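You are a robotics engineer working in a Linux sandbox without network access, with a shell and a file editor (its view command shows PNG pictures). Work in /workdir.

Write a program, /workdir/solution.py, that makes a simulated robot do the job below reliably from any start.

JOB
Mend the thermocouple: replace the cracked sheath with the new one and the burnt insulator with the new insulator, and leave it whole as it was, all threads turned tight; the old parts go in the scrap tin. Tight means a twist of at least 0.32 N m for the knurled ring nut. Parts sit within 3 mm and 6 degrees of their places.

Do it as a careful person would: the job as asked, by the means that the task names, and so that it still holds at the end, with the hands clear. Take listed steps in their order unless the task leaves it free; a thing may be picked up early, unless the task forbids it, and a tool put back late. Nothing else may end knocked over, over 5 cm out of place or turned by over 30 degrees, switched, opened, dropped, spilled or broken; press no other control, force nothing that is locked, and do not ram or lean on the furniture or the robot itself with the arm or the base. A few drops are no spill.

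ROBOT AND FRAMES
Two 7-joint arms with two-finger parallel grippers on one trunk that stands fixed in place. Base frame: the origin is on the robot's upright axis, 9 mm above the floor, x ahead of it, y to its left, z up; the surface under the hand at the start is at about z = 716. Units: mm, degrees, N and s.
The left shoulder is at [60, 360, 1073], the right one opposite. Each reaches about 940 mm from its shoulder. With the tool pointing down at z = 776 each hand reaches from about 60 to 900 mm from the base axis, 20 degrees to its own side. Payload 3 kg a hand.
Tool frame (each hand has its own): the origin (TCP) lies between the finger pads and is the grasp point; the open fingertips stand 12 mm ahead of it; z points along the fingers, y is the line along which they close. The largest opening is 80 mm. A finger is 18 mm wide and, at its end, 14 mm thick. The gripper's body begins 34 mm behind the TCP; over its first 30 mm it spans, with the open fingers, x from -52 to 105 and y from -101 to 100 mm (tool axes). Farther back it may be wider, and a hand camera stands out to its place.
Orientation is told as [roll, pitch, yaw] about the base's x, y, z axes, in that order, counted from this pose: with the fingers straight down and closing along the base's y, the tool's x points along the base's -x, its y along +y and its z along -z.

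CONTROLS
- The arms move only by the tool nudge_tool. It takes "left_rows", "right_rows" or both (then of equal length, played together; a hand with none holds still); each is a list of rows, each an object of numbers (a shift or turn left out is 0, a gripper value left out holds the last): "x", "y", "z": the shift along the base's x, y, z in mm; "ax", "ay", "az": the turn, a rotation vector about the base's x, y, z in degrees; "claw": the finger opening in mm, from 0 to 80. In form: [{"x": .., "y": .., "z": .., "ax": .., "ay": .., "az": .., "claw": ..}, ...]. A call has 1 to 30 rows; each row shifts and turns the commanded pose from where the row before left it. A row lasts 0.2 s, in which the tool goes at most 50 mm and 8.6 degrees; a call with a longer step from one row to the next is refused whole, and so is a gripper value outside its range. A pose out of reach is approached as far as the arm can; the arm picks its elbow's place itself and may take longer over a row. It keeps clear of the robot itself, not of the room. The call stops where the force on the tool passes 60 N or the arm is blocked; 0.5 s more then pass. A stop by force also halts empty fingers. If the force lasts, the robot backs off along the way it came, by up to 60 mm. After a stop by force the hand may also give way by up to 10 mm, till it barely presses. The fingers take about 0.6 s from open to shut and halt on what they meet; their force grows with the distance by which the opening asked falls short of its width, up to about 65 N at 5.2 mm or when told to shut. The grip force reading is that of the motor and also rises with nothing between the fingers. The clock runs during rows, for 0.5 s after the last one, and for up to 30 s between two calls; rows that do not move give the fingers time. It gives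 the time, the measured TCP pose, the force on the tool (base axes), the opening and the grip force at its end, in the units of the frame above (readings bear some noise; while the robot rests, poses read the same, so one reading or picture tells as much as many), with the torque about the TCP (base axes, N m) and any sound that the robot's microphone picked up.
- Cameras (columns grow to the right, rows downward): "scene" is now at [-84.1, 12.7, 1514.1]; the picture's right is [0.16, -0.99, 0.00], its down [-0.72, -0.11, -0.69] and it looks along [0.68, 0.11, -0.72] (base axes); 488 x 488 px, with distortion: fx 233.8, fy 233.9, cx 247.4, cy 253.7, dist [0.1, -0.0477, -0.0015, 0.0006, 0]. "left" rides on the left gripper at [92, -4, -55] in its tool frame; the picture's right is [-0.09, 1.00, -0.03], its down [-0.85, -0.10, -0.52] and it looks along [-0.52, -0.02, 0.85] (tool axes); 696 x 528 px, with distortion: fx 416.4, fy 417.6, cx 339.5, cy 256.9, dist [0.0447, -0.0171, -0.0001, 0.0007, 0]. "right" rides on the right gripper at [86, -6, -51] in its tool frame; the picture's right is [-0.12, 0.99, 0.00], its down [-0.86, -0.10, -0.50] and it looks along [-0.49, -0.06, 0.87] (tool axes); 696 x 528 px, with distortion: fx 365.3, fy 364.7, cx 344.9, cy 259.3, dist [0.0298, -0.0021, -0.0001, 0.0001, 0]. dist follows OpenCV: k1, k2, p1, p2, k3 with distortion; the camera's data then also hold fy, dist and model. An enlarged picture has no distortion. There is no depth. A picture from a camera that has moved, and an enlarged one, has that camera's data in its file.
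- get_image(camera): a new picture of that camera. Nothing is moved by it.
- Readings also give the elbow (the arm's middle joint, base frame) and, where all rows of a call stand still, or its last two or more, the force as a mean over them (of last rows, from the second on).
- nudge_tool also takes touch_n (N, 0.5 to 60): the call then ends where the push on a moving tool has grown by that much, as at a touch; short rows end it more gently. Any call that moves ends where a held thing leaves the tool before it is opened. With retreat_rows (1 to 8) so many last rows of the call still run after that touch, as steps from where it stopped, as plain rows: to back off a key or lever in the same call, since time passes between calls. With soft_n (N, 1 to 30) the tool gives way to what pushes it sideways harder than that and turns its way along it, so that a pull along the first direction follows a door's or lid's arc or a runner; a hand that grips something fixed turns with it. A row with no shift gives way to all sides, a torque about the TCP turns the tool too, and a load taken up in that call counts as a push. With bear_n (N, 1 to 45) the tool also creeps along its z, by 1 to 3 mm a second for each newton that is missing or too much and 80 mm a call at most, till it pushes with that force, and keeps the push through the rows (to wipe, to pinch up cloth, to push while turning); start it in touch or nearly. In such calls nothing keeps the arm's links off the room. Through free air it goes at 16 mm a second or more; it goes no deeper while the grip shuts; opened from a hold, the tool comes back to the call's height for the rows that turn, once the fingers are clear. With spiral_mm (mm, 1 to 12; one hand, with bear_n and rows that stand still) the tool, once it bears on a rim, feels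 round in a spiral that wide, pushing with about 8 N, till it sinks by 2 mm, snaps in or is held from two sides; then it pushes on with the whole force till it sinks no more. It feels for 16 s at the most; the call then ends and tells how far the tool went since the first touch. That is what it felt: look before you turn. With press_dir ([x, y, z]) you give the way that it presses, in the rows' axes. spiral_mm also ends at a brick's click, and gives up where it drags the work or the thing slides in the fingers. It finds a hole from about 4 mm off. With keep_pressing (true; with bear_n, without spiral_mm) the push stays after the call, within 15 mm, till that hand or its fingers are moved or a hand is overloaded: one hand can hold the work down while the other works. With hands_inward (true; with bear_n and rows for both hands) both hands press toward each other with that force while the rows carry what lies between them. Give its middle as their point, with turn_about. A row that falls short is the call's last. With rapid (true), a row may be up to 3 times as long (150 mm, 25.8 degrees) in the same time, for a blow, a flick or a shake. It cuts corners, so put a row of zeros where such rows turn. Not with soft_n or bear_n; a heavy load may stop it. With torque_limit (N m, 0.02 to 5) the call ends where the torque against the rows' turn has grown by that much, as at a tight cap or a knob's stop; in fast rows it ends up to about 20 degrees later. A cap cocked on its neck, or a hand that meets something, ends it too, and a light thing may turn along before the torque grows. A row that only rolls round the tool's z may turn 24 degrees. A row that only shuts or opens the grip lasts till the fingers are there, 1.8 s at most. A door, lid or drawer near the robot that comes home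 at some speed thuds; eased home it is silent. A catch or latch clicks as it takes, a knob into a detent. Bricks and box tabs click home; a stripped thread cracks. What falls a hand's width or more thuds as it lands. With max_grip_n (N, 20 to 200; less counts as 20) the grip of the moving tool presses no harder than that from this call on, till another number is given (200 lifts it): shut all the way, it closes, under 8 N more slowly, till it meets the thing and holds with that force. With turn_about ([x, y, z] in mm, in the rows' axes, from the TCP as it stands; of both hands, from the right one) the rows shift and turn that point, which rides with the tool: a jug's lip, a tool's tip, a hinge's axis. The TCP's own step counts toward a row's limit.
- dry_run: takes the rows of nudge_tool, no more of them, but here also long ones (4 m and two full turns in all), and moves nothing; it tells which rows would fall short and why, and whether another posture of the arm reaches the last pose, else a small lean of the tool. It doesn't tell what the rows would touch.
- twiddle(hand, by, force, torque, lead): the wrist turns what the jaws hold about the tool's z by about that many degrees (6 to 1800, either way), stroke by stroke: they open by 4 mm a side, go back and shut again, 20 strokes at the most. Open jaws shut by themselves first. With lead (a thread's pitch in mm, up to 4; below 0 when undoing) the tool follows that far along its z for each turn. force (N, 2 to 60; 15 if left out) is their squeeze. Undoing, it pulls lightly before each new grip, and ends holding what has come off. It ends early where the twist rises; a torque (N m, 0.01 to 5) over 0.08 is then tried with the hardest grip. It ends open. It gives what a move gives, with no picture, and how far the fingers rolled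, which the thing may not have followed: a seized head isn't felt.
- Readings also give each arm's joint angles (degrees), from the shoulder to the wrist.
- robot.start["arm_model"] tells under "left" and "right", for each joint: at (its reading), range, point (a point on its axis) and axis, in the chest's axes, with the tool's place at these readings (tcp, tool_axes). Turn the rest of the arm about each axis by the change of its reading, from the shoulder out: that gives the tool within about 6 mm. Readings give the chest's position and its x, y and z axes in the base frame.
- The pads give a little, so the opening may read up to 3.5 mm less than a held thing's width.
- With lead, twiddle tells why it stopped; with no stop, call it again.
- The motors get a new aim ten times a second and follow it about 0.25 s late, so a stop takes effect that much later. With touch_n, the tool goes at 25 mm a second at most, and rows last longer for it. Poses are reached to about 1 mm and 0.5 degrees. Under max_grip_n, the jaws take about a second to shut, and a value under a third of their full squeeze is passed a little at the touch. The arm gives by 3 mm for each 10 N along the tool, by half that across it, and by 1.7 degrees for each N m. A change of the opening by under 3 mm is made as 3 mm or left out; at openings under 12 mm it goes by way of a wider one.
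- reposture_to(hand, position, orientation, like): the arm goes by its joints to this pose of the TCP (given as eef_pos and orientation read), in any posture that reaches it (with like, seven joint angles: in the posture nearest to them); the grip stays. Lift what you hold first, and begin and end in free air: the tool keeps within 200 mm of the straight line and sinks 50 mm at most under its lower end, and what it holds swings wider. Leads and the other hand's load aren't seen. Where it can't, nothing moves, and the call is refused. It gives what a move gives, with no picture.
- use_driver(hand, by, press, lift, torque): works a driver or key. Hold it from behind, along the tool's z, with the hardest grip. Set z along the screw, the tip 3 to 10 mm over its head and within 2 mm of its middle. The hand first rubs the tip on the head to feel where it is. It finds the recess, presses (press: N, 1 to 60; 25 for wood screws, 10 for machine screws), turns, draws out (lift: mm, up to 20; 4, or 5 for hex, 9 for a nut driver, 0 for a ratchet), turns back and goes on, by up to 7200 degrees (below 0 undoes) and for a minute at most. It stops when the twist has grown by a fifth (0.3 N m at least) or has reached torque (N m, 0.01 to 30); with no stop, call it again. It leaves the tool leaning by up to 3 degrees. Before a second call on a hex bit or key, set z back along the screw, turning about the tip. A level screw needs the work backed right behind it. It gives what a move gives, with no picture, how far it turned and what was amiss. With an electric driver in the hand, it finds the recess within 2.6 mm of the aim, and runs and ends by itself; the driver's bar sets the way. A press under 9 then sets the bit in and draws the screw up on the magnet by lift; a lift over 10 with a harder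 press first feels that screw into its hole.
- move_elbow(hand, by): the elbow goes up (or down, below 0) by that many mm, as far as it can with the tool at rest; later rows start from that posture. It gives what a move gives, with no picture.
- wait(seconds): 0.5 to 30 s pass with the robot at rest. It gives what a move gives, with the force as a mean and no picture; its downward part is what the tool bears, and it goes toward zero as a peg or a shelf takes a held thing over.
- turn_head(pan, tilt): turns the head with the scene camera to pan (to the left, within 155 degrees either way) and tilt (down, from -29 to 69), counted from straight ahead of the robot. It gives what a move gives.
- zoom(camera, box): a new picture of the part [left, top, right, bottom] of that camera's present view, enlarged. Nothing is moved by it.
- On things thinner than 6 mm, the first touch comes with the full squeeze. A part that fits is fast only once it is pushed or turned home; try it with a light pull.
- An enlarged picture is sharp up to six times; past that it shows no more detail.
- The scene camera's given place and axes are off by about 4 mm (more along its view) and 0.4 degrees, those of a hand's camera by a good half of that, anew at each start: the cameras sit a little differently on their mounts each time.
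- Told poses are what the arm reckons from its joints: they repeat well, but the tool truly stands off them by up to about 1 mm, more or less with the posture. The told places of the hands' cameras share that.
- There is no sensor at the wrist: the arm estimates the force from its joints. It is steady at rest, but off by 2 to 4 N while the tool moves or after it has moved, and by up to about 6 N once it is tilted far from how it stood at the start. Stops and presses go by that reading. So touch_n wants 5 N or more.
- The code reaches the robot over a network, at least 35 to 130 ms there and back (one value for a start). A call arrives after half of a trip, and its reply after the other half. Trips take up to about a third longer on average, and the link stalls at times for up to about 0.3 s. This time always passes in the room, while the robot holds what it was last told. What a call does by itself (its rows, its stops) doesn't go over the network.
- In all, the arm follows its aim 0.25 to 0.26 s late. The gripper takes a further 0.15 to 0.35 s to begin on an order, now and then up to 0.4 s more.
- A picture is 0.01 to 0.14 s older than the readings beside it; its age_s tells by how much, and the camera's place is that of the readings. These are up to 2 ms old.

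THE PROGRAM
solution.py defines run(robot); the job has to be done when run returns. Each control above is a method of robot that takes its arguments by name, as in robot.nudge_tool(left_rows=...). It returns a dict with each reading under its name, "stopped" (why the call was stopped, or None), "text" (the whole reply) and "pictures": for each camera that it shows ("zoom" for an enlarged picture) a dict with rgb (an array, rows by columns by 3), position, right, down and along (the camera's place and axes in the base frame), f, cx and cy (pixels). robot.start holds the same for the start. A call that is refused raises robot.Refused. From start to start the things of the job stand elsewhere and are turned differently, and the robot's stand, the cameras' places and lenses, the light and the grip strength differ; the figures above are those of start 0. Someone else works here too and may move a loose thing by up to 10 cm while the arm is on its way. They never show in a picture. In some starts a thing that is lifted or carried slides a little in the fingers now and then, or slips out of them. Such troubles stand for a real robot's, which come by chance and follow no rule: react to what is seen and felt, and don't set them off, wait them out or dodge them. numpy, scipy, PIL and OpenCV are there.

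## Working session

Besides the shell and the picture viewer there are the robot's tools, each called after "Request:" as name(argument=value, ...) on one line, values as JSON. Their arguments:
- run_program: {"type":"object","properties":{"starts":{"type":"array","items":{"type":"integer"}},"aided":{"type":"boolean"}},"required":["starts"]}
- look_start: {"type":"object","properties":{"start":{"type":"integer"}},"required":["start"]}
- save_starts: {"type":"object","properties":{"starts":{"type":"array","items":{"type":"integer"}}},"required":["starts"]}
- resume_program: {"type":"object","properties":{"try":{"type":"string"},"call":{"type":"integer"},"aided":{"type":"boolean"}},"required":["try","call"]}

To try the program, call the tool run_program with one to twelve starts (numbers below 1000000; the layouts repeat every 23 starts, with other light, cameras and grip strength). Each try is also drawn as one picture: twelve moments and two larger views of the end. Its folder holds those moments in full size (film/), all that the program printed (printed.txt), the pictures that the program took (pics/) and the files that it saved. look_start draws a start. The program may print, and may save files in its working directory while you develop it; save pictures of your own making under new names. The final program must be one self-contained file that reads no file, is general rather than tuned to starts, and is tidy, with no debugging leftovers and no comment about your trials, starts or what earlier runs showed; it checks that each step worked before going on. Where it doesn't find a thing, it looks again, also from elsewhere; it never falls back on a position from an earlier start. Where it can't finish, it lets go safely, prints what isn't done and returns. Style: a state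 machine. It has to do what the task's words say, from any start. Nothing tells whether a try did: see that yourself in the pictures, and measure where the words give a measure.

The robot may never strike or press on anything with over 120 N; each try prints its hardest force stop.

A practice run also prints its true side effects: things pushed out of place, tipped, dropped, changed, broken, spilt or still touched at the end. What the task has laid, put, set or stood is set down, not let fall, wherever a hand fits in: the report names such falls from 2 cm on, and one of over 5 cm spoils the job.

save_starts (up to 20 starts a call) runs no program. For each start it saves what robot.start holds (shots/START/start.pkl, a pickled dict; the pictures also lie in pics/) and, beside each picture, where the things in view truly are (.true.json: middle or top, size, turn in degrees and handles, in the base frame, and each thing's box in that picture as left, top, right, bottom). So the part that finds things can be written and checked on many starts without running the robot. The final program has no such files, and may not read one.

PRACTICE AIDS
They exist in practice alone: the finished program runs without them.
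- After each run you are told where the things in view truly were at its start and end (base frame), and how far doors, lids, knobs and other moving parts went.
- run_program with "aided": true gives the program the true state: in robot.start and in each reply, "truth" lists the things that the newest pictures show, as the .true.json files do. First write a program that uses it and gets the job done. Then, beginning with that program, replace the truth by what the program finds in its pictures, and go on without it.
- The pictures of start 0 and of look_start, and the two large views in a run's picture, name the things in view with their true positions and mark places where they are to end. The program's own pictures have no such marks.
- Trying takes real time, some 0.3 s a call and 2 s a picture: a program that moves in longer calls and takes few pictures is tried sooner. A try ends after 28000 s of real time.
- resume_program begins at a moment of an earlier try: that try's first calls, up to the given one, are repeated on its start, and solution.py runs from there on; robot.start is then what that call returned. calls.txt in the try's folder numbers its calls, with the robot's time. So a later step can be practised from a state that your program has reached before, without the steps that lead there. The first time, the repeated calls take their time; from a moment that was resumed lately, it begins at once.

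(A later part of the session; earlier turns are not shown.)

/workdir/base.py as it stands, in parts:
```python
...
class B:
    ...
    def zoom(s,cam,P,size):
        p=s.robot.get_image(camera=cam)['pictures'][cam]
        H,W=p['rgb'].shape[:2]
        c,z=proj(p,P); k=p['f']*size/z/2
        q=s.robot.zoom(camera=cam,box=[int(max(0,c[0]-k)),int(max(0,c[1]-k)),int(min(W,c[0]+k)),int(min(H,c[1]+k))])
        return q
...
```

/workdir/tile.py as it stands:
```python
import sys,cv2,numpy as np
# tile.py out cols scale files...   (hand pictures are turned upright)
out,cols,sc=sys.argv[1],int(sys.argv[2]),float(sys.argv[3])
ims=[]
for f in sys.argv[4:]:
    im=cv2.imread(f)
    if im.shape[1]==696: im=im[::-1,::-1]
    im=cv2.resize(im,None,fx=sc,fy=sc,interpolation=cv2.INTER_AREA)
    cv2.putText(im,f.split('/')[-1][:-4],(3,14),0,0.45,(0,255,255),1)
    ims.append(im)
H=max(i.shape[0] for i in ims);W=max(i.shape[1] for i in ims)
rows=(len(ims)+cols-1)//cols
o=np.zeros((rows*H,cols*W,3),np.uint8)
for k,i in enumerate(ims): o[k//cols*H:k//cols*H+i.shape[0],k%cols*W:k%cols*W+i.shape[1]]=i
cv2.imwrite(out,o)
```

```bash
cd /workdir && cat src/2_arm.py; sed -n 1,60p src/1_geometry.py
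```

```text
# ----------------------------------------------------------------------------- arms

PAD_AHEAD = 3.5  # from the TCP to the middle of the pads
TOOL_DOWN = np.diag([-1.0, 1.0, -1.0])
AT_ORIGIN = np.zeros(3), np.eye(3)

# The hand as boxes in tool axes, from the middle of the pads. A finger's y counts from its pad.
FINGER_BOXES = [((-9, 0, -9), (9, 14, 7.5)), ((-10, 8, -18), (10, 20, -9)),
                ((-11, 11, -38), (11, 26, -18))]
HAND_BOXES = [((-18, -101, -104), (18, 101, -38.5)), ((-52, -20, -86), (-29, 20, -49.5)),
              ((-31, -88, -140), (31, 88, -115))]
WRIST_RADIUS, WRIST_SPAN = 44.0, (-170, -115)
CAMERA_OUTLINE = [(32, -94), (80, -72), (77, -65.5), (97, -52.5), (112, -72.5), (92, -85.5)]


@functools.lru_cache(maxsize=8)
def hand_points(*gaps):
    """Points on the hand's skin, in tool axes, with the fingers at each of the gaps."""
    finger = np.vstack([box_surface(*box, 5) + [0, gap / 2, 0]
                        for box in FINGER_BOXES for gap in gaps])
    body = [box_surface(*box, step) for box, step in zip(HAND_BOXES, (8.5, 7, 10))]
    wrist = box_surface((-1, -1, 0), (1, 1, 1), 0.2)
    across = wrist[:, :2] / np.maximum(np.linalg.norm(wrist[:, :2], axis=1, keepdims=True), 1)
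    along = np.interp(wrist[:, 2], (0, 1), WRIST_SPAN)
    body.append(np.column_stack([WRIST_RADIUS * across, along]))
    rim = np.vstack([np.linspace(a, b, 6) for a, b in zip(CAMERA_OUTLINE, CAMERA_OUTLINE[1:])])
    camera = [np.insert(rim, 1, y, axis=1) for y in np.linspace(-13, 13, 5)]
    return np.vstack([finger, finger * [1, -1, 1], *body, *camera]).astype(np.float32)


class Chain:
    """An arm's kinematics, for many postures (rows of joint angles) at once."""

    def __init__(self, start, side):
        model, chest = start["arm_model"][side], np.array(start["chest position"])
        self.rest = np.array(model["at"])
        self.low, self.high = np.array(model["range"]).T
        self.points = np.array(model["point"]) + chest
        self.axes = unit(np.array(model["axis"]))
        self.tool = np.array(model["tool_axes"]).T
        self.pad = np.array(model["tcp"]) + chest + PAD_AHEAD * self.tool[:, 2]
        self.shoulder = self.points[0]
        self.inward = -1.0 if side == "left" else 1.0

    def forward(self, q):
        """The pads' place, the tool's axes, and each joint's point and axis."""
        rot, shift = np.tile(np.eye(3), (len(q), 1, 1)), np.zeros((len(q), 3))
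        points, axes = [], []
        for point, axis, angle in zip(self.points, self.axes, np.radians(q - self.rest).T):
            points.append(rot @ point + shift)
            axes.append(rot @ axis)
            k, angle = np.cross(np.eye(3), axis), angle[:, None, None]
            rot = rot @ (np.eye(3) + np.sin(angle) * k + (1 - np.cos(angle)) * (k @ k))
            shift = points[-1] - rot @ point
        return rot @ self.pad + shift, rot @ self.tool, np.stack(points, 1), np.stack(axes, 1)

    def solve(self, pad, tool, q, steps=5):
        """The postures near q that reach the poses, and which of them really do."""
        for step in range(steps + 1):
            at, axes_now, points, axes = self.forward(q)
            error = np.hstack([(pad - at) / 300, np.radians(turn_between(axes_now, tool))])
            reached = np.linalg.norm(error, axis=1) < 3e-3
            if step == steps or reached.all():
                return q, reached
            jt = np.concatenate([np.cross(axes, at[:, None] - points) / 300, axes], axis=2)
            normal = np.swapaxes(jt, 1, 2) @ jt + 1e-3 * np.eye(6)
            change = np.degrees(jt @ np.linalg.solve(normal, error[..., None]))[..., 0]
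            change *= 25 / np.maximum(np.abs(change).max(axis=1, keepdims=True), 25)
            q = np.clip(q + change, self.low + 3, self.high - 3)

    def strain(self, q):
        """How awkward postures are: near a joint's end, stretched, or with a straight wrist."""
        room = np.minimum(q - self.low, self.high - q)
        return ((np.maximum(25 - room, 0) / 12) ** 2).sum(axis=1) + (q[:, 2] / 60) ** 2 \
            + (np.maximum(55 - q[:, 3], 0) / 14) ** 2 + np.maximum(15 - q[:, 5], 0) / 15

    def postures(self, pad, tool):
        """The easiest elbow-up posture for each pose, and its strain (inf: out of reach)."""
        wrists = list(itertools.product((0, 90, -90), (-160, -70, 20, 100)))
        seeds = np.tile([[0.0, 50, 0, 90, a, 35, b] for a, b in wrists], (len(pad), 1))
        pad, tool = np.repeat(pad, len(wrists), axis=0), np.repeat(tool, len(wrists), axis=0)
        out = pad - self.shoulder
        seeds[:, 0] = np.degrees(np.arctan2(out[:, 1], out[:, 0])) * self.axes[0, 2]
        q, reached = self.solve(pad, tool, seeds, steps=14)
        strain = np.where(reached, self.strain(q), np.inf).reshape(-1, len(wrists))
        best = strain.argmin(axis=1)
        return q[np.arange(len(best)) * len(wrists) + best], strain.min(axis=1)

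    def may_reach(self, pad, tool):
        """A quick test that no pose within reach fails."""
        return np.linalg.norm(pad - 210 * tool[:, 2] - self.shoulder) < 810

    def wrist_skin(self, q):
        """Points on the undersides of four balls that hold the forearm and the wrist."""
        pad, tool, points, axes = self.forward(q)
        elbow, wrist, bulge = points[:, 3], points[:, 4], 70 * self.inward * axes[:, 5]
        forearm = 0.75 * wrist + 0.25 * elbow
        balls = np.stack([pad - 210 * tool[..., 2], wrist, wrist + bulge, forearm + bulge], axis=1)
        ring = level(np.arange(0.0, 360, 30))
        bowl = 60 * unit(np.vstack([ring, ring - UP, ring - 2.5 * UP, -UP]))
        return (balls[:, :, None] + bowl).reshape(len(q), -1, 3)


class Hand:
    """Moves one hand, and keeps track of the pose that it was last told."""

    def __init__(self, robot, side):
        self.robot, self.side = robot, side
        self.reply = robot.start
        self.chain = Chain(robot.start, side)
        self.camera = Camera(self, robot.start["pictures"][side])
        self.aim = self.pose()
        self.aim_is_sure = True
        self.load = self.load_pose = self.grip = None
        self.is_parked = False

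    def read(self, name):
        return np.array(self.reply[f"{self.side}_{name}"], float)

    def pose(self):
        """The measured place of the pads, and the tool's axes."""
        tool = Rotation.from_euler("xyz", self.read("orientation"), degrees=True).as_matrix()
        tool = tool @ TOOL_DOWN
        return self.read("eef_pos") + PAD_AHEAD * tool[:, 2], tool

    def gap(self):
        return float(self.read("finger_gap"))

    def posture(self):
        return self.read("joint angles")

    def holds(self, part, body):
        """Notes that the hand has this part, and where the part is now."""
        self.load, self.load_pose = part, self.pose()
        part.where, part.body = Where.HELD, body

    def grips(self, body):
        """Whether the jaws stand as they do on that body."""
        return grip_width(body) - 4.0 < self.gap() < grip_width(body, self.grip) + 1.5

    def load_at(self, pose):
        return self.load.body.carried(self.load_pose, pose)

    def skin(self, *gaps):
        """Points on the hand and on what it holds, in tool axes."""
        points = hand_points(self.gap(), *gaps)
        if self.load:
            points = np.vstack([points, self.load_at(AT_ORIGIN).skin()[::5]])
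        return points.astype(np.float32)

    def rows_through(self, poses, step=45.0):
        """Rows from the aim through the poses, in tenths as the robot takes them."""
        rows = []
        for pad, tool in poses:
            count = int(np.ceil(max(np.linalg.norm(pad - self.aim[0]) / step,
                                    np.linalg.norm(turn_between(self.aim[1], tool)) / 8, 1)))
            for left in range(count, 0, -1):
                at, axes = self.aim
                spin = np.round(turn_between(axes, tool) / left, 1)
                swung = PAD_AHEAD * (turn(spin) @ axes - axes)[:, 2]
                shift = np.round((pad - at) / left - swung, 1)
                self.aim = at + shift + swung, turn(spin) @ axes
                rows.append(dict(zip(("x", "y", "z", "ax", "ay", "az"),
                                     map(float, (*shift, *spin)))))
        return rows

    def play(self, rows, **options):
        """Plays rows. Returns why they were stopped, or None."""
        for first in range(0, len(rows), 30):
            self.reply = self.robot.nudge_tool(**{f"{self.side}_rows": rows[first:first + 30]},
                                               **options)
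            if self.reply["stopped"]:
                self.aim, self.aim_is_sure = self.pose(), False
                break
        return self.reply["stopped"]

    def travel(self, poses, gap=None, step=45.0):
        """Goes through free air and comes to rest."""
        rows = self.rows_through(poses, step) + [{}]
        if gap is not None:
            rows[0]["claw"] = float(gap)
        stopped = self.play(rows)
        if stopped:
            raise Setback(f"the {self.side} hand was {stopped}")
        (at, axes), (pad, tool) = self.pose(), self.aim
        miss = np.linalg.norm(at - pad) if poses else 0.0
        if not self.aim_is_sure or miss > 1.5 or np.linalg.norm(turn_between(axes, tool)) > 1:
            self.aim, self.aim_is_sure = (at, axes), True
        if miss > 12:
            raise Setback(f"the {self.side} hand fell {miss:.0f} mm short")

    def home_in(self, pad):
        """Goes to a place nearby, and makes up for what the reading then lacks."""
        self.shift(pad - self.pose()[0])
        if np.linalg.norm(pad - self.pose()[0]) > 0.4:
            self.shift(pad - self.pose()[0])

    def feel(self, pad, force, step=5.0):
        """Goes to a place unless it meets something first. True if it got there."""
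        start, tool = self.aim
        stopped = self.play(self.rows_through([(pad, tool)], step), touch_n=force)
        way = unit(pad - start)
        short = (pad - self.pose()[0]) @ way
        if stopped:
            self.aim = pad - short * way, tool
        elif short > 1.8:
            self.shift((0.5 - short) * way)
        return not stopped and short <= 1.8

    def feel_round(self):
        """Presses down lightly and circles until a hole is found. Returns how far it sank."""
        before = self.pose()[0][2]
        self.play([{}] * 3, bear_n=8, spiral_mm=4.5, press_dir=[0, 0, -1])
        self.aim_is_sure = False
        self.travel([])
        return before - self.pose()[0][2]

    def shift(self, by, step=45.0):
        self.travel([(self.aim[0] + by, self.aim[1])], step=step)

    def set_gap(self, gap):
        self.play([{"claw": float(gap)}])
        return self.gap()

    def raise_elbow(self):
        """The elbow sags as the arm moves to and fro, which would straighten the wrist."""
        if abs(self.posture()[2]) > 22:
            self.reply = self.robot.move_elbow(hand=self.side, by=120)
"""Mends a thermocouple: new sheath, new insulator, old parts into the scrap tin.

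The job is a state machine (class Job, at the end). Before it come its tools: the arms'
kinematics and motion, the cameras, an outline fitter for turned parts, a survey of the
bench, and a planner that chooses hand and grip for each move of a part.

Lengths are in mm, angles in degrees, places in the base frame. A hand's pose is the middle
of its pads, a heading and a lean: the fingers lean from straight down toward the heading,
and the hand's camera is on the side that the heading points to.
"""
import collections
import contextlib
import copy
import functools
import itertools
from dataclasses import dataclass, replace
from enum import Enum, auto

import cv2
import numpy as np
from scipy.spatial.transform import Rotation

UP = np.array([0.0, 0.0, 1.0])
SIDES = ("left", "right")


class Setback(Exception):
    """A step did not work out; the job takes stock and tries again."""


# ----------------------------------------------------------------------------- geometry

def unit(v):
    return v / np.maximum(np.linalg.norm(v, axis=-1, keepdims=True), 1e-9)


def wrap(angle):
    return (angle + 180.0) % 360.0 - 180.0


def bearing(v):
    return float(np.degrees(np.arctan2(v[1], v[0])))


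def level(heading):
    """The level unit vector(s) at a heading."""
    a = np.radians(heading)
    return np.stack([np.cos(a), np.sin(a), np.zeros_like(a)], axis=-1)


def at_height(point, z):
    return np.array([point[0], point[1], z], float)


def turn(rotation_vector):
    return Rotation.from_rotvec(rotation_vector, degrees=True).as_matrix()


def turn_between(start, end):
    return Rotation.from_matrix(end @ np.swapaxes(start, -1, -2)).as_rotvec(degrees=True)
```

```bash
cd /workdir && cat mkprobe.py build.py; cat runs/026_start312/printed.txt | head -30; sed -n 430,450p runs/026_start312/calls.txt; ls runs/026_start312 runs/026_start312/pics | head -20; ls runs/026_start312/pics | grep png | sed -n 50,75p; df -h /workdir | tail -1
```

```text
import sys,subprocess
open('dev/probe.py','w').write('''

def run(robot):
    np.set_printoptions(precision=1, suppress=True, linewidth=200)
    def say(tag, r):
        z = robot.zoom(camera='left', box=[110, 160, 590, 524])
        print(tag, r['left_eef_pos'], 'F', r['left_wrist_force'], 'gap', r['left_finger_gap'], r['left_finger_force'], (r.get('stopped') or '')[:30], [(t.get('centre'), t.get('size')) for t in z.get('truth') or [] if t['name'] == 'sheath'])
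    say('start', robot.start)
    U = ([{'z': 10}, {'z': 10}, {}], {})
    for rows, opt in (%s):
        say(str(rows[0]), robot.nudge_tool(left_rows=rows, **opt))
''' % sys.argv[1])
subprocess.run(['python','build.py','probe'])
import sys,glob
s=''.join(open(f).read() for f in sorted(glob.glob('src/*.py')))
for d in sys.argv[1:]: s+=open(f'dev/{d}.py').read()
open('solution.py','w').write(s.rstrip('\n')+'\n')
Setback while putting on the new sheath: the new sheath is not on its seat
Setback while taking stock after a setback: the new sheath is not to be seen
Setback while taking stock after a setback: the new sheath is not to be seen
Setback while taking stock after a setback: the new sheath is not to be seen
Setback while taking stock after a setback: the new sheath is not to be seen
Setback while taking stock after a setback: the new sheath is not to be seen
Setback while taking stock after a setback: the new sheath is not to be seen
Setback while taking stock after a setback: the new sheath is not to be seen
Not done: putting on the new sheath; putting the ring nut back; turning the ring nut tight; checking the work.
430 824.4 s nudge_tool
431 824.5 s zoom
432 828.6 s nudge_tool
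433 828.7 s zoom
434 835.1 s nudge_tool
435 836.5 s move_elbow
436 839.5 s nudge_tool
437 840.7 s nudge_tool
438 840.8 s get_image
439 843.9 s nudge_tool
440 844.0 s get_image
441 847.0 s nudge_tool
442 847.1 s get_image
443 852.2 s nudge_tool
444 855.2 s nudge_tool
445 856.4 s nudge_tool
446 856.5 s get_image
447 859.5 s nudge_tool
448 859.6 s get_image
449 862.7 s nudge_tool
450 862.8 s get_image
runs/026_start312:
calls.txt
film
film.png
pics
printed.txt
solution.py

runs/026_start312/pics:
000_left.json
000_left.png
000_right.json
000_right.png
000_scene.json
000_scene.png
003_right.json
003_right.png
006_right.json
006_right.png
008_right.json
474_zoom.png
478_zoom.png
482_zoom.png
485_zoom.png
490_right.png
492_right.png
494_right.png
498_left.png
500_left.png
502_left.png
506_right.png
508_right.png
510_right.png
513_left.png
515_left.png
517_left.png
521_zoom.png
525_zoom.png
529_right.png
531_right.png
533_right.png
536_left.png
538_left.png
540_left.png
544_zoom.png
548_zoom.png
/dev/vda        252G  8.1G   74G  10% /
```

```bash
cd /workdir && cat src/4_shapes.py
```

```text
# ----------------------------------------------------------------------------- shapes

class Turned:
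    """A turned shape. Its profile is a list of (radius, height), from the foot up the outside;
    its bore, if it has one, is listed likewise."""

    def __init__(self, profile, at=(0.0, 0.0), bore=()):
        self.profile, self.bore = np.array(profile, float), np.reshape(bore, (-1, 2))
        self.at = at_height(at, 0)
        self.radius, self.height = self.profile.max(axis=0)
        self.normals = unit(np.diff(self.profile, axis=0)[:, ::-1] * [1, -1])
        self.rings = np.vstack([np.linspace(a, b, int(np.linalg.norm(b - a) / 4) + 2)
                                for a, b in zip(self.profile, self.profile[1:])])
        self.hoops = self.at + np.array([r * level(np.arange(0.0, 360, 15)) + h * UP
                                         for r, h in self.rings])

    def edges(self, eye):
        """Points and directions along the rims and the flanks that face an eye."""
        eye = eye - self.at
        out, toward = np.hypot(*eye[:2]) + 1e-6, bearing(eye)
        points, directions = [], []
        for k, (r, h) in enumerate(self.profile):
            angles = np.linspace(0, 360, int(10 * np.sqrt(r)), endpoint=False)
            rim = r * level(angles) + h * UP
            sight = unit(eye - rim)
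            sight = np.column_stack([(sight * level(angles)).sum(axis=1), sight[:, 2]])
            faces = (sight @ self.normals[max(k - 1, 0):k + 1].T > 0.1).any(axis=1)
            points.append(rim[faces])
            directions.append(level(angles + 90)[faces])
        for r, h in self.bore:
            angles = np.linspace(0, 360, int(10 * np.sqrt(r)), endpoint=False)
            points.append(r * level(angles) + h * UP)
            directions.append(level(angles + 90))
        for (r0, h0), (r1, h1), (across, up) in zip(self.profile, self.profile[1:], self.normals):
            cosine = (r0 - up / across * (eye[2] - h0)) / out if across > 0.1 else 1.0
            count = int(np.hypot(r1 - r0, h1 - h0) / 2.5) if abs(cosine) < 1 else 0
            for sign in (1, -1) if count else ():
                side = level(toward + sign * np.degrees(np.arccos(cosine)))
                for part, piece in zip((points, directions),
                                       stitches(r0 * side + h0 * UP, r1 * side + h1 * UP, count)):
                    part.append(piece)
        return np.vstack(points) + self.at, np.vstack(directions)

    def hides(self, points, eye):
        """Which points it hides from an eye."""
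        points, sight = points - self.at, eye - points

        def misses(rings):
            share = (rings[:, 1] - points[:, 2:]) / (sight[:, 2:] + 1e-9)
            passes = points[:, None, :2] + share[..., None] * sight[:, None, :2]
            return (np.linalg.norm(passes, axis=2) - rings[:, 0]) * (share > 1e-4)

        hidden = (misses(self.rings) < -0.1).any(axis=1)
        in_bore = np.linalg.norm(points[:, :2], axis=1) < self.bore[:, 0].max(initial=-1) + 0.05
        return hidden & (~in_bore | (misses(self.bore) > 0.05).any(axis=1))

    def skin(self):
        return self.hoops.reshape(-1, 3)

    def pieces(self):
        """The shape cut into thin slices, each as the points of its two rims."""
        return np.concatenate([self.hoops[:-1], self.hoops[1:]], axis=1)


class Block:
    """A box that stands on the ground. With a wall's thickness, it is an open, rounded tin."""

    def __init__(self, width, length, height, wall=0.0):
        self.half, self.height, self.wall = np.array([width, length, 0]) / 2, height, wall
        self.radius = float(np.linalg.norm(self.half))

    def edges(self, eye):
        lines = []
        for heading in (0, 90, 180, 270):
            out, along = level(heading), level(heading + 90)
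            middle, reach = out * self.half, abs(along @ self.half) - 4 * self.wall
            offsets = [self.height * UP]
            if (eye - middle) @ out > 0:
                offsets.append(0 * UP)
            if self.wall:
                offsets.append(self.height * UP - self.wall * out)
            lines += [stitches(*middle + offset + np.outer([-reach, reach], along), int(reach / 3))
                      for offset in offsets]
        return tuple(np.vstack(part) for part in zip(*lines))

    def hides(self, points, eye):
        return np.zeros(len(points), bool)

    def skin(self):
        return box_surface(-self.half, self.half + self.height * UP, 999)


def stitches(start, end, count):
    """Points spread along a line, and the line's direction at each."""
    points = start + np.outer((np.arange(count) + 0.5) / count, end - start)
    return points, np.tile(unit(end - start), (count, 1))


@dataclass(frozen=True, eq=False)
class Body:
    """Shapes at a place: the middle of their foot, their axes, and their size along each."""
    shapes: tuple
    foot: np.ndarray
    axes: np.ndarray
    size: np.ndarray

    @property
    def height(self):
        return max(shape.height for shape in self.shapes) * self.size[2]

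    @property
    def radius(self):
        return self.shapes[0].radius * self.size[0]

    @property
    def middle(self):
        return self.foot + self.axes[:, 2] * self.height / 2

    @property
    def tilt(self):
        return float(np.degrees(np.arccos(np.clip(self.axes[2, 2], -1, 1))))

    def world(self, points):
        return self.foot + (points * self.size) @ self.axes.T

    def local(self, points):
        return (points - self.foot) @ self.axes / self.size

    def hides(self, point, view):
        return any(shape.hides(self.local(point[None]), self.local(view.place()))[0]
                   for shape in self.shapes)

    def silhouette(self, view):
        """A mask of where the body is in a view."""
        def filled(points):
            pixels = np.round(view.project(self.world(points))).astype(np.int32)
            return cv2.fillConvexPoly(np.zeros_like(view.open), cv2.convexHull(pixels), 1)

        ring = level(np.arange(0.0, 360, 15))
        hole = [filled(r * ring + h * UP) for r, h in self.shapes[0].bore] or [0]
        solid = np.any([filled(shape.skin()) for shape in self.shapes], axis=0)
        return (solid & ~np.all(hole, axis=0)).astype(np.uint8)

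    def skin(self):
        return self.world(np.vstack([shape.skin() for shape in self.shapes]))

    def edges(self, view):
        """The edges that a view shows, as points and directions in the body's own axes."""
        eye = self.local(view.place())
        points, directions = map(np.vstack, zip(*(shape.edges(eye) for shape in self.shapes)))
        seen = ~np.any([shape.hides(points, eye) for shape in self.shapes], axis=0)
        return points[seen], directions[seen]

    def outline(self, view, edges=None):
        """The edges' pixels, and the directions across them."""
        points, directions = edges or self.edges(view)
        pixels = view.project(self.world(points))
        along = unit(view.project(self.world(points + 0.1 * directions)) - pixels)
        return pixels, along[:, ::-1] * [1, -1]

    def changed(self, change):
        """The body shifted (3 numbers), turned about its middle (3) and grown (3)."""
        spin = turn(change[3:6])
        foot = self.middle + change[:3] + spin @ (self.foot - self.middle)
        return Body(self.shapes, foot, spin @ self.axes, self.size * (1 + change[6:9]))

    def shifted(self, shift):
        return replace(self, foot=self.foot + shift)

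    def carried(self, start, end):
        """Where the body is after a hand has carried it from one pose to another."""
        spin = end[1] @ start[1].T
        return replace(self, foot=end[0] + spin @ (self.foot - start[0]), axes=spin @ self.axes)


def standing(shapes, foot, scale, heading=0.0):
    return Body(tuple(shapes), np.array(foot, float), turn(heading * UP), scale * np.ones(3))


# The things at their nominal sizes; the true scale is measured on the thermocouple.
SEAT = 55.7  # the top of the threaded boss, where the sheath and the lowest insulator stand
NUT_HOME = 46.3  # the foot of the tight nut
NUT = Turned([(17, 0), (20.4, 0), (21.6, 1), (21.6, 17.6), (20, 19.8), (13.5, 19.8)],
             bore=[(12.7, 15), (12.7, 19)])
SHEATH = Turned([(9.5, 0), (15.7, 0), (15.7, 5), (11.9, 5), (11.9, 87), (11, 88.2), (0, 88.2)])
INSULATOR = Turned([(4.2, 0), (6.7, 0), (7.55, 0.9), (7.55, 21.8), (6.7, 22.7), (4.2, 22.7)],
                   bore=[(3.2, 0.9), (3.2, 21.8)])
SHEATH_TIP = Turned([(11.9, 78), *SHEATH.profile[-3:]])
WIRE = Turned([(2.85, SEAT), (2.85, 128.5), (1, 133), (0, 133)])
HEAD = Turned([(30.2, 5), (30.2, 33.9), (20.7, 42.4), (16.5, 42.4), (16.5, SEAT), (0, SEAT)])
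CLAMPS = Turned([(47, 0), (47, 29), (0, 29)])  # the room that the head's clamps and gland take
PLATE = Block(85, 132, 5)
BOARD = Block(123, 189, 13.5)
PEGS = (*(Turned([(7.5, 13.5), (6.5, 30), (0, 30)], (31, y)) for y in (-43, 43)),
        *(Turned([(3, 13.5), (3, 23.5), (0, 23.5)], (-34, y)) for y in (-70, -23, 23, 70)))
TIN = Block(123, 175, 33, wall=3.5)
TIN_FLOOR = 4.0
ON_ITS_SIDE = {NUT: 90, SHEATH: 92.5, INSULATOR: 90}  # a sheath lies on flange and tip
GRIPPED_RADIUS = {NUT: 21.6, SHEATH: 11.9, INSULATOR: 7.55}


def raised(shape, by):
    return Turned(shape.profile + [0, by], bore=shape.bore + [0, by])


WHOLE = (HEAD, raised(NUT, NUT_HOME), raised(SHEATH, SEAT))


# ----------------------------------------------------------------------------- fitting

def freedom(shifts=(), turns=(), growths=()):
    """The changes that a fit may make, each as large as it is expected to be."""
    return np.array([np.pad(np.asarray(change, float), (3 * kind, 6 - 3 * kind))
                     for kind, changes in enumerate((shifts, turns, growths))
                     for change in changes])


def agreement(grain, across):
    """How well the picture's edges run the way that an outline does, from 0 to 1."""
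    (a, b), (x, y) = np.moveaxis(grain, -1, 0), across.T
    clarity = np.sqrt(a * a + b * b) + 1e-6
    parallel = np.maximum(a * (x * x - y * y) + b * (2 * x * y), 0) / clarity
    return clarity * np.square(np.square(parallel))


def matches(body, views, shifts, blur):
    """How much of its outline the views show if the body is shifted so, from 0 to 1."""
    found, looked_for, whole = np.zeros(len(shifts)), 0.0, 1.0
    for view in views:
        pixels, across = body.outline(view)
        every = max(len(pixels) // 120, 1)
        pixels, across = pixels[::every], across[::every].astype(np.float32)
        moves = view.project(body.middle + shifts) - view.project(body.middle)
        moves, back = np.unique(np.round(moves) @ [1, 1j], return_inverse=True)
        pixels = pixels + np.column_stack([moves.real, moves.imag])[:, None]
        grain = pick(view.grain(blur_step(blur * view.pixels_per_mm(body.middle))), pixels)
        found = found + agreement(grain, across).sum(axis=1)[back]
        looked_for = looked_for + view.sees(pixels).sum(axis=1)[back]
        whole = max(whole, len(across))
    return found / np.maximum(looked_for, 0.4 * whole)


def match(body, views):
    return float(matches(body, views, np.zeros((1, 3)), 0.35)[0])


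def search(body, views, reaches, step):
    """Shifts the body, within so much along each given direction, to where it matches best."""
    reaches = np.array(reaches, float)
    counts = np.round(np.linalg.norm(reaches, axis=1) / step).astype(int)
    grid = np.stack(np.meshgrid(*[np.arange(-n, n + 1) / max(n, 1) for n in counts]), axis=-1)
    shifts = grid.reshape(-1, len(reaches)) @ reaches
    scores = matches(body, views, shifts, 0.5 * step)
    return body.shifted(shifts[scores.argmax()]), float(scores.max())


def nearest_edges(view, pixels, across, reach):
    """How far across the outline the picture's edges lie, and how clear they are."""
    sigma = blur_step(max(reach / 4, 0.8))
    steps = np.linspace(-reach - 1, reach + 1, 25)
    tone = sample(view.blurred(sigma), pixels[:, None] + steps[:, None] * across[:, None])
    slope = np.linalg.norm(np.gradient(tone, steps, axis=1), axis=2) * sigma
    before, here, after = slope[:, :-2], slope[:, 1:-1], slope[:, 2:]
    clarity = np.where((here >= before) & (here > after), here ** 2 / (here ** 2 + 0.04 ** 2), 0)
    best = (clarity * here ** 0.25 * np.exp(-0.5 * (steps[1:-1] / reach) ** 2)).argmax(axis=1)
    before, here, after, clarity = (a[np.arange(len(best)), best]
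                                    for a in (before, here, after, clarity))
    peak = 0.5 * (before - after) / np.minimum(before - 2 * here + after, -1e-9)
    return steps[best + 1] + np.clip(peak, -1, 1) * (steps[1] - steps[0]), clarity


def fit(body, views, changes, reach=2.0):
    """Draws the body's outline onto the edges in the views, by the changes allowed."""
    amounts, nudges = np.zeros(len(changes)), 0.01 * np.eye(len(changes))
    for width in np.geomspace(reach, 0.5, 6 if views else 0):
        now, slopes, misses, weights = body.changed(amounts @ changes), [], [], []
        nudged = [body.changed((amounts + nudge) @ changes) for nudge in nudges]
        for view in views:
            edges, span = now.edges(view), max(width * view.pixels_per_mm(now.middle), 1.5)
            pixels, across = now.outline(view, edges)
            miss, clarity = nearest_edges(view, pixels, across, span)
            moves = np.array([view.project(other.world(edges[0])) for other in nudged]) - pixels
            slopes.append((moves * across).sum(axis=2).T / 0.01 / span)
            misses.append(miss / span)
            weights.append(clarity * view.sees(pixels))
        slopes, misses, weights = np.vstack(slopes), np.hstack(misses), np.hstack(weights)
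        step = np.zeros(len(amounts))
        for _ in range(4):
            trust = 4 * weights / (1 + (3 * (misses - slopes @ step)) ** 2)
            step = np.linalg.solve(slopes.T * trust @ slopes + np.eye(len(amounts)),
                                   slopes.T * trust @ misses - amounts)
        amounts = amounts + step
    return body.changed(amounts @ changes)


def align(body, view, reach):
    """Fits a body across the line of sight only: one view tells little about its distance."""
    sight = unit(body.middle - view.place())
    sideways = unit(np.cross(view.axes()[:, 1], sight))
    across = np.array([sideways, np.cross(sight, sideways)])
    return fit(search(body, [view], reach * across, 0.6)[0], [view], freedom(2 * across), 1)


def slid_between(body, normal, view):
    """Where a body is that may have slid and tipped between two pads with that normal."""
    across, ways = unit(np.cross(normal, body.middle - view.place())), []
    for tilt, away in itertools.product(range(-15, 16, 5), range(-4, 17, 4)):
        way = body.changed(np.pad(tilt * normal, 3)).shifted(away * np.cross(across, normal))
        way, score = search(way, [view], [14 * across, 1.8 * normal], 0.9)
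        ways.append((way, score - abs(tilt) / 100))
    return max(ways, key=lambda found: found[1])[0]
```

```bash
cd /workdir && ls runs | grep -E '^0(27|28|29|30)'; head -8 runs/027_start312/printed.txt | cut -c1-250; python tile.py /tmp/a.png 4 0.6 runs/026_start312/pics/{423,427,431,433}_zoom.png; cat runs/026_start312/pics/413_zoom.json | head -c 900
```

```text
027_start312
028_start312
029_start312
030_start312
start [794.8, 109.8, 863.7] [-0.1, -0.4, -164.8] F [-0.7, -0.4, 5.6] gap 23.7 None
    [('sheath', [793.0, 110.0, 829.0], [32.0, 30.0, 90.0])]
up1.5 [794.6, 109.6, 863.7] [-0.1, -0.4, -164.8] F [1.9, 0.0, 3.6] gap 23.7 None
    [('sheath', [793.0, 110.0, 829.0], [32.0, 30.0, 90.0])]
open [794.3, 107.2, 863.9] [-0.1, -0.4, -164.9] F [1.0, -4.2, 1.9] gap 37.3 None
    [('sheath', [792.0, 111.0, 830.0], [32.0, 30.0, 90.0])]
up20 [794.2, 108.3, 881.5] [-0.1, -0.5, -164.8] F [-1.7, -3.8, -1.0] gap 37.4 None
    [('sheath', [791.0, 112.0, 848.0], [32.0, 30.0, 90.0])][ WARN:0@0.011] global loadsave.cpp:275 findDecoder imread_('runs/026_start312/pics/423_zoom.png'): can't open/read file: check file path/integrity
Traceback (most recent call last):
  File "/workdir/tile.py", line 7, in <module>
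    if im.shape[1]==696: im=im[::-1,::-1]
       ^^^^^^^^
AttributeError: 'NoneType' object has no attribute 'shape'
cat: runs/026_start312/pics/413_zoom.json: No such file or directory
```

View /tmp/a.png

```text
The path /tmp/a.png does not exist. Please provide a valid path.
```

```bash
cd /workdir && ls runs/026_start312/pics | grep png | tr '\n' ' '; ls runs/026_start312/film
```

```text
000_left.png 000_right.png 000_scene.png 003_right.png 006_right.png 008_right.png 012_left.png 014_left.png 016_left.png 023_zoom.png 027_zoom.png 033_zoom.png 037_zoom.png 038_left.png 042_zoom.png 043_left.png 046_zoom.png 047_left.png 050_zoom.png 053_zoom.png 298_zoom.png 317_zoom.png 319_zoom.png 328_zoom.png 332_zoom.png 340_zoom.png 351_zoom.png 368_zoom.png 370_zoom.png 380_zoom.png 387_zoom.png 390_zoom.png 395_zoom.png 397_zoom.png 406_zoom.png 409_zoom.png 412_zoom.png 417_zoom.png 419_zoom.png 428_zoom.png 430_zoom.png 434_zoom.png 439_zoom.png 441_zoom.png 451_zoom.png 453_zoom.png 456_zoom.png 462_zoom.png 464_zoom.png 474_zoom.png 478_zoom.png 482_zoom.png 485_zoom.png 490_right.png 492_right.png 494_right.png 498_left.png 500_left.png 502_left.png 506_right.png 508_right.png 510_right.png 513_left.png 515_left.png 517_left.png 521_zoom.png 525_zoom.png 529_right.png 531_right.png 533_right.png 536_left.png 538_left.png 540_left.png 544_zoom.png 548_zoom.png 556_zoom.png 558_zoom.png 563_right.png 565_right.png 567_right.png 571_left.png 574_left.png 576_left.png 580_right.png 582_right.png 584_right.png 587_left.png 589_left.png 591_left.png 594_right.png 597_right.png 599_right.png 603_left.png 605_left.png 607_left.png 611_zoom.png 614_zoom.png 623_zoom.png 625_zoom.png 630_right.png 632_right.png 634_right.png 639_left.png 641_left.png 643_left.png 647_right.png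 649_right.png 652_right.png 655_left.png 657_left.png 659_left.png 663_zoom.png 666_zoom.png 670_right.png 672_right.png 674_right.png 677_left.png 680_left.png 682_left.png 686_zoom.png 689_zoom.png 697_zoom.png 699_zoom.png 704_right.png 706_right.png 709_right.png 713_left.png 715_left.png 717_left.png 721_right.png 723_right.png 725_right.png 728_left.png 730_left.png 732_left.png 735_right.png 738_right.png 740_right.png 744_left.png 746_left.png 748_left.png 751_zoom.png 754_zoom.png 759_zoom.png 761_zoom.png 765_right.png 767_right.png 769_right.png 774_left.png 776_left.png 778_left.png 782_zoom.png 785_zoom.png 789_right.png 791_right.png 793_right.png 796_left.png 798_left.png 800_left.png 804_right.png 806_right.png 808_right.png 811_left.png 813_left.png 815_left.png 818_zoom.png 820_zoom.png 824_zoom.png 827_zoom.png 834_zoom.png 836_zoom.png 841_right.png 843_right.png 845_right.png 849_left.png 851_left.png 853_left.png 857_zoom.png 860_zoom.png 864_right.png 866_right.png 868_right.png 871_left.png 873_left.png 875_left.png 880_right.png 882_right.png 884_right.png 887_left.png 889_left.png 891_left.png 896_zoom.png 898_zoom.png 902_right.png 904_right.png 906_right.png 911_left.png 913_left.png 915_left.png 918_right.png 921_right.png 923_right.png 926_left.png 928_left.png 930_left.png 934_zoom.png 937_zoom.png 941_right.png 943_right.png 945_right.png 949_left.png 951_left.png 953_left.png 957_zoom.png 960_zoom.png 00_0s.png
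01_55s.png
02_115s.png
03_180s.png
04_280s.png
05_432s.png
06_708s.png
07_875s.png
08_1085s.png
09_1340s.png
10_1655s.png
11_1952s.png
```

```bash
cd /workdir && cat > dev/probe.py <<'EOF'


def run(robot):
    np.set_printoptions(precision=1, suppress=True, linewidth=200)
    def say(tag, r):
        z = robot.zoom(camera='left', box=[110, 160, 590, 524])
        print(tag, r['left_eef_pos'], 'F', r['left_wrist_force'], 'gap', r['left_finger_gap'], (r.get('stopped') or '')[:30], [(t.get('centre'), t.get('size')) for t in z.get('truth') or [] if t['name'] == 'sheath'])
    say('start', robot.start)
    z = robot.start['left_eef_pos'][2]
    say('up', robot.nudge_tool(left_rows=[{'z': max(1050 - z, 0) / 6, 'claw': 60}] * 6))
    say('over', robot.reposture_to(hand='left', position=[794.5, 109.8, 1030], orientation=[-0.1, -0.4, -164.8]))
    for rows, opt in (([{'z': -40}] * 3 + [{}], {}), ([{'z': -5}] * 6, {'touch_n': 8}), ([{'claw': 0}], {}),
                      ([{'z': 5}] * 4, {'touch_n': 40}), ([{'z': -4}] * 10, {'touch_n': 12}), ([{'claw': 40}], {}), ([{'z': 10}] * 4, {})):
        say(str(rows[0]), robot.nudge_tool(left_rows=rows, **opt))
EOF
python build.py probe
```

```text
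(no output)
```

Request:
resume_program(try="026_start312", call=433, aided=true)

```text
start 312: the program ran to its end; ended at 850 s after 19 calls; force stops 0; side effects: none; picture: runs/036_start312/film.png
truly, at the start (base frame, mm): insulator middle [751.0, 233.0, 740.0], turned 13.0 degrees; sheath middle [679.0, 360.0, 786.0], turned -172.0 degrees; knurled ring nut middle [791.0, 111.0, 785.0], turned -76.0 degrees; cracked sheath middle [791.0, 111.0, 829.0], turned -76.0 degrees; scrap tin top [834.0, -98.0, 732.0], turned -112.0 degrees
truly, at the end (base frame, mm): insulator middle [791.0, 110.0, 796.0], turned 18.0 degrees; sheath middle [791.0, 109.0, 829.0], turned 170.0 degrees; knurled ring nut middle [681.0, -66.0, 738.0], turned 171.0 degrees; cracked sheath middle [820.0, -108.0, 745.0], turned 59.0 degrees; burnt insulator middle [859.0, -62.0, 743.0], turned -61.0 degrees; scrap tin top [834.0, -98.0, 732.0], turned -112.0 degrees; scrap tin middle [834.0, -98.0, 743.0], turned -112.0 degrees; peg board middle [732.0, 371.0, 743.0], turned -76.0 degrees; leaflet middle [1115.0, 60.0, 857.0], turned -77.0 degrees
start [775.9, 75.1, 924.5] F [-1.3, -0.3, -2.0] gap 59.5  [([791.0, 115.0, 844.0], [32.0, 30.0, 90.0])]
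up [776.2, 75.4, 1049.1] F [0.6, -0.2, -3.3] gap 59.5  [([791.0, 115.0, 844.0], [32.0, 30.0, 90.0])]
over [794.9, 109.3, 1030.6] F [0.8, -0.7, -1.3] gap 59.5  [([791.0, 115.0, 844.0], [32.0, 30.0, 90.0])]
{'z': -40} [794.8, 110.2, 909.9] F [-1.2, -2.2, 0.3] gap 59.5  [([791.0, 115.0, 844.0], [32.0, 30.0, 90.0])]
{'z': -5} [794.7, 110.0, 879.2] F [0.6, -2.4, 0.0] gap 59.5  [([791.0, 115.0, 844.0], [32.0, 30.0, 90.0])]
{'claw': 0} [794.7, 110.1, 880.0] F [1.1, 1.4, 1.2] gap 23.2  [([791.0, 109.0, 844.0], [32.0, 30.0, 90.0])]
{'z': 5} [795.1, 110.2, 900.1] F [-1.6, -2.0, -2.1] gap 23.2  [([792.0, 109.0, 864.0], [32.0, 30.0, 90.0])]
{'z': -4} [795.6, 110.0, 866.0] F [0.3, -0.8, 1.8] gap 23.2 stopped in row 10 (left hand): [([792.0, 109.0, 830.0], [32.0, 30.0, 90.0])]
{'claw': 40} [794.5, 109.9, 866.1] F [-0.9, -0.6, 0.8] gap 40.2  [([791.0, 109.0, 829.0], [32.0, 30.0, 90.0])]
{'z': 10} [794.5, 109.7, 906.6] F [1.8, -0.9, -1.5] gap 40.2  [([791.0, 109.0, 829.0], [32.0, 30.0, 90.0])]
```

```bash
cd /workdir && python build.py && cp -r src src_026; cat dev/keep.py off.py py par; grep -n "def shows" -B22 -A12 src/5_survey.py
```

```text
def _keep(robot, f):
    import pickle
    def pack(b): return b and ([(s.profile, s.at) for s in b.shapes], b.foot, b.axes, b.size)
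    for name in [n for n in vars(Worker) if n.startswith('sight_')]:
        def w(self, hand, *a, _f=getattr(Worker, name), _n=name, **k):
            load = lambda: pack(hand.load and hand.load_at(AT_ORIGIN))
            e = dict(name=_n, side=hand.side, slip=hand.camera.slip, before=load(), first=robot.n, head=pack(self.bench.thermocouple()))
            part = next((p for p in a if isinstance(p, Part)), None); e['part0'] = part and pack(part.body); r = None
            try:
                r = _f(self, hand, *a, **k); return r
            finally:
                e.update(call=robot.n, after=load(), part1=part and pack(part.body), result=r if isinstance(r, (float, np.ndarray)) else None); pickle.dump(e, f); f.flush()
        setattr(Worker, name, w)
    def nl(self, goals, *a, _f=Planner.next_leg):
        b = self.bench; names = {id(v): k for k, v in globals().items() if isinstance(v, (Turned, Block))}
        P = lambda x: x and (names[id(x.shapes[0])], x.foot, x.axes, x.size)
        pickle.dump(dict(name='plan', call=-1, at=robot.n, things=[P(x) for x in (b.head, b.plate, b.board, b.tin)], top=np.packbits(b.top), backdrop=cv2.imencode('.png', (b.backdrop / 2).astype(np.uint8))[1],
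                         parts=[(p.name, names[id(p.shape)], p.where.name, P(p.body), p.seat) for p in b.parts], part=b.parts.index(self.part), goals=[P(g) for g in goals],
                         hands=[({k: v for k, v in h.reply.items() if k != 'pictures'}, h.is_parked, h.camera.slip) for h in self.hands]), f); f.flush()
        return _f(self, goals, *a)
    Planner.next_leg = nl
"""Offline access to recorded tries."""
import pickle, glob, importlib, subprocess, sys, os, time
import numpy as np, cv2
src=''.join(open(f).read() for f in sorted(glob.glob('/workdir/src/*.py')))
open('/tmp/sol_off_%d.py'%os.getpid(),'w').write(src)
exec(compile(src,'/tmp/sol_off_%d.py'%os.getpid(),'exec'))
np.set_printoptions(precision=2,suppress=True,linewidth=200)
def records(d,decode=True):
    f=open(d+'/rec.pkl','rb')
    while True:
        try: n,k,r=pickle.load(f)
        except EOFError: return
        if isinstance(r,dict) and decode:
            for p in r.get('pictures',{}).values(): p['rgb']=cv2.imdecode(p['rgb'],1)[...,::-1]
        yield n,k,r
class Fake: pass
def load(d):
    """hands, views (with .truth, .call), truth"""
    H=None; V=[]; T={}; call=-1
    for n,k,r in records(d):
        if not isinstance(r,dict): continue
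        call+=1
        if H is None:
            R=Fake(); R.start=r; H={s:Hand(R,s) for s in SIDES}
        for t in r.get('truth') or []:
            if 'centre' in t: T[t['name']]=t
        for s in SIDES:
            if s+'_eef_pos' in r: H[s].reply=r
        if n in('get_image','zoom') and k['camera']!='scene':
            v=View(r['pictures']['zoom' if n=='zoom' else k['camera']],H[k['camera']].camera); v.truth=dict(T); v.call=call; v.kind=n; V.append(v)
    return H,V,T
def ds(i): return load('/workdir/runs/%s_start%d'%('014' if i<12 else '015',i))
def mont(ims,cols,out='v/t.jpg',sc=1,labels=None,flip=True):
    o=[]
    for k,im in enumerate(ims):
        if im.ndim==2: im=np.dstack([im]*3)
        im=np.ascontiguousarray(im[::-1,::-1,::-1] if flip else im[...,::-1])
        if sc!=1: im=cv2.resize(im,None,fx=sc,fy=sc,interpolation=cv2.INTER_AREA)
        if labels: cv2.putText(im,str(labels[k]),(3,14),0,0.5,(0,255,255),1)
        o.append(im)
    H=max(i.shape[0] for i in o);W=max(i.shape[1] for i in o);rows=(len(o)+cols-1)//cols
    m=np.zeros((rows*H,cols*W,3),np.uint8)
    for k,i in enumerate(o): m[k//cols*H:k//cols*H+i.shape[0],k%cols*W:k%cols*W+i.shape[1]]=i
    cv2.imwrite(out,m)
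def draw(v,bodies,k=1,gain=1.0,col=(255,0,0)):
    im=np.clip(v.rgb*gain,0,255).astype(np.uint8)
    im=(im*(0.6+0.4*v.open[...,None])).astype(np.uint8)
    if k!=1: im=cv2.resize(im,None,fx=k,fy=k,interpolation=cv2.INTER_CUBIC)
    for b in bodies:
        if b is None: continue
        px,ac=b.outline(v)
        for p in px:
            if abs(p).max()<3000: cv2.circle(im,tuple(int(x) for x in np.round(((p+.5)*k-.5)*16)),14,col,-1,cv2.LINE_AA,4)
    return im
def crop(v,bodies,at,half,size=380):
    p=v.project(at); h=half*v.pixels_per_mm(at); k=size/(2*h)
    im=draw(v,bodies,k); return cv2.getRectSubPix(im,(size,size),tuple(float(x) for x in (p+.5)*k-.5))
def unpack(p):
    if not p: return None
    sh=[]
    for prof,at in p[0]:
        known=[s for s in (NUT,SHEATH,INSULATOR,HEAD,WIRE) if abs(s.radius-prof[:,0].max())<1 and abs(np.ptp(s.profile[:,1])-np.ptp(prof[:,1]))<2][0]
        up=prof[:,1].min()-known.profile[:,1].min()
        sh.append(known if abs(up)<2 else raised(known,up))
    return Body(tuple(sh),*p[1:])
def sights(pat,name=None):
    """entries of sights.pkl with .view (last view of the call), bodies unpacked"""
    for d in sorted(glob.glob('/workdir/runs/'+pat)):
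        if not os.path.exists(d+'/sights.pkl'): continue
        f=open(d+'/sights.pkl','rb'); E=[]
        while True:
            try: e=pickle.load(f)
            except EOFError: break
            if name in(None,e['name']): E.append(e)
        H=None;c=-1;T={}
        for n,k,r in records(d,False):
            if not isinstance(r,dict): continue
            c+=1
            if H is None:
                for cam,p in r['pictures'].items(): p['rgb']=cv2.imdecode(p['rgb'],1)
                R=Fake(); R.start=r; H={s:Hand(R,s) for s in SIDES}
            for s in SIDES:
                if s+'_eef_pos' in r: H[s].reply=r
            if n=='zoom':
                for e in E:
                    if e['call']==c:
                        p=dict(r['pictures']['zoom']); p['rgb']=cv2.imdecode(p['rgb'],1)[...,::-1]
                        h=H[e['side']]; h.camera.slip=e['slip']; o=Fake(); o.__dict__.update(e); o.view=View(p,h.camera); o.truth=r.get('truth') or []; o.run=d.split('/')[-1].replace('_start','/')
                        for q in('before','after','head','part0','part1'): setattr(o,q,unpack(e[q]))
                        for q in('before','after'):
                            if getattr(o,q): setattr(o,q,getattr(o,q).carried(AT_ORIGIN,h.pose()))
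                        yield o
def true_at(o,p,within=30):
    t=[np.array(t['centre']) for t in o.truth if 'centre' in t]
    t=min(t,key=lambda x:np.linalg.norm(x-p),default=p+1e3)
    return t if np.linalg.norm(t-p)<within else p*np.nan
def plans(run):
    """(call, planner, goals) for each recorded next_leg"""
    d='/workdir/runs/'+run; f=open(d+'/sights.pkl','rb'); R=Fake(); R.start=next(records(d))[2]
    U=lambda p,extra=(): p and Body((globals()[p[0]],*extra),*p[1:])
    while True:
        try: e=pickle.load(f)
        except EOFError: return
        if e['name']!='plan': continue
        b=Bench(U(e['things'][0]),np.unpackbits(e['top']).reshape(CHART.shape[:2])>0,None); b.backdrop=cv2.imdecode(e['backdrop'],0)*2.
        b.plate,b.board,b.tin=U(e['things'][1]),U(e['things'][2],PEGS),U(e['things'][3])
        b.parts=[Part(n,globals()[s],white,Where[w],U(p),seat) for n,s,w,p,seat in e['parts']]
        H=[Hand(R,s) for s in SIDES]
        for h,(r,pk,slip) in zip(H,e['hands']): h.reply,h.is_parked,h.camera.slip=r,pk,slip; h.aim=h.pose()
        yield e['at'],Planner(b,H,b.parts[e['part']]),[U(g) for g in e['goals']]
#!/bin/bash
PYTHONPATH=$PYTHONPATH:/workdir exec python "$@"
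#!/bin/bash
export OMP_NUM_THREADS=1; ./py $1 0 > /tmp/o0 & ./py $1 1 >/tmp/o1; wait; sort -n -s /tmp/o0 /tmp/o1
196-        found = []
197-        for spot in peaks((stands_out - 0.1) * np.isfinite(ground), 10, 25):
198-            spot = at_height(spot, pick(ground, cells(spot)))
199-            views = self.showing(spot + 10 * UP, screens)
200-            for body in locate(stances(shape, scale, spot), views, 16, ground) if views else ():
201-                views = self.showing(body.middle, screens)
202-                found.append((body, match(body, views) * colouring(body, views, cue)))
203-        return sorted(found, key=lambda entry: -entry[1])
204-
205-
206-def colouring(body, views, cue):
207-    """How much more of a cue the views show on a body than just round it."""
208-    shares = []
209-    for view in views:
210-        on = (body.silhouette(view) & view.open) > 0
211-        off = ((view.around(body, 8) & view.open) > 0) & ~on
212-        if on.any() and off.any():
213-            ground = np.median(view.tone[off], axis=0)
214-            shares.append(cue(view.tone[on] - ground).mean() - cue(view.tone[off] - ground).mean())
215-    return np.mean(shares or 0.0)
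216-
217-
218:def shows(view, body, cue, outline, colour=0.1):
219-    """Whether a view shows so much of a body's outline, and so much of its colour within it."""
220-    return match(body, [view]) > outline and colouring(body, [view], cue) > colour
221-
222-
223-def stances(shape, scale, spot):
224-    """The ways that a part can rest at a spot: on its foot, on its head, or on its side."""
225-    upright = standing([shape], spot, scale)
226-    ways = [upright] if shape is INSULATOR else [upright, resting(upright, 0, 180, spot)]
227-    return ways + [resting(upright, heading, ON_ITS_SIDE[shape], spot)
228-                   for heading in range(0, 180 if shape is INSULATOR else 360, 15)]
229-
230-
```

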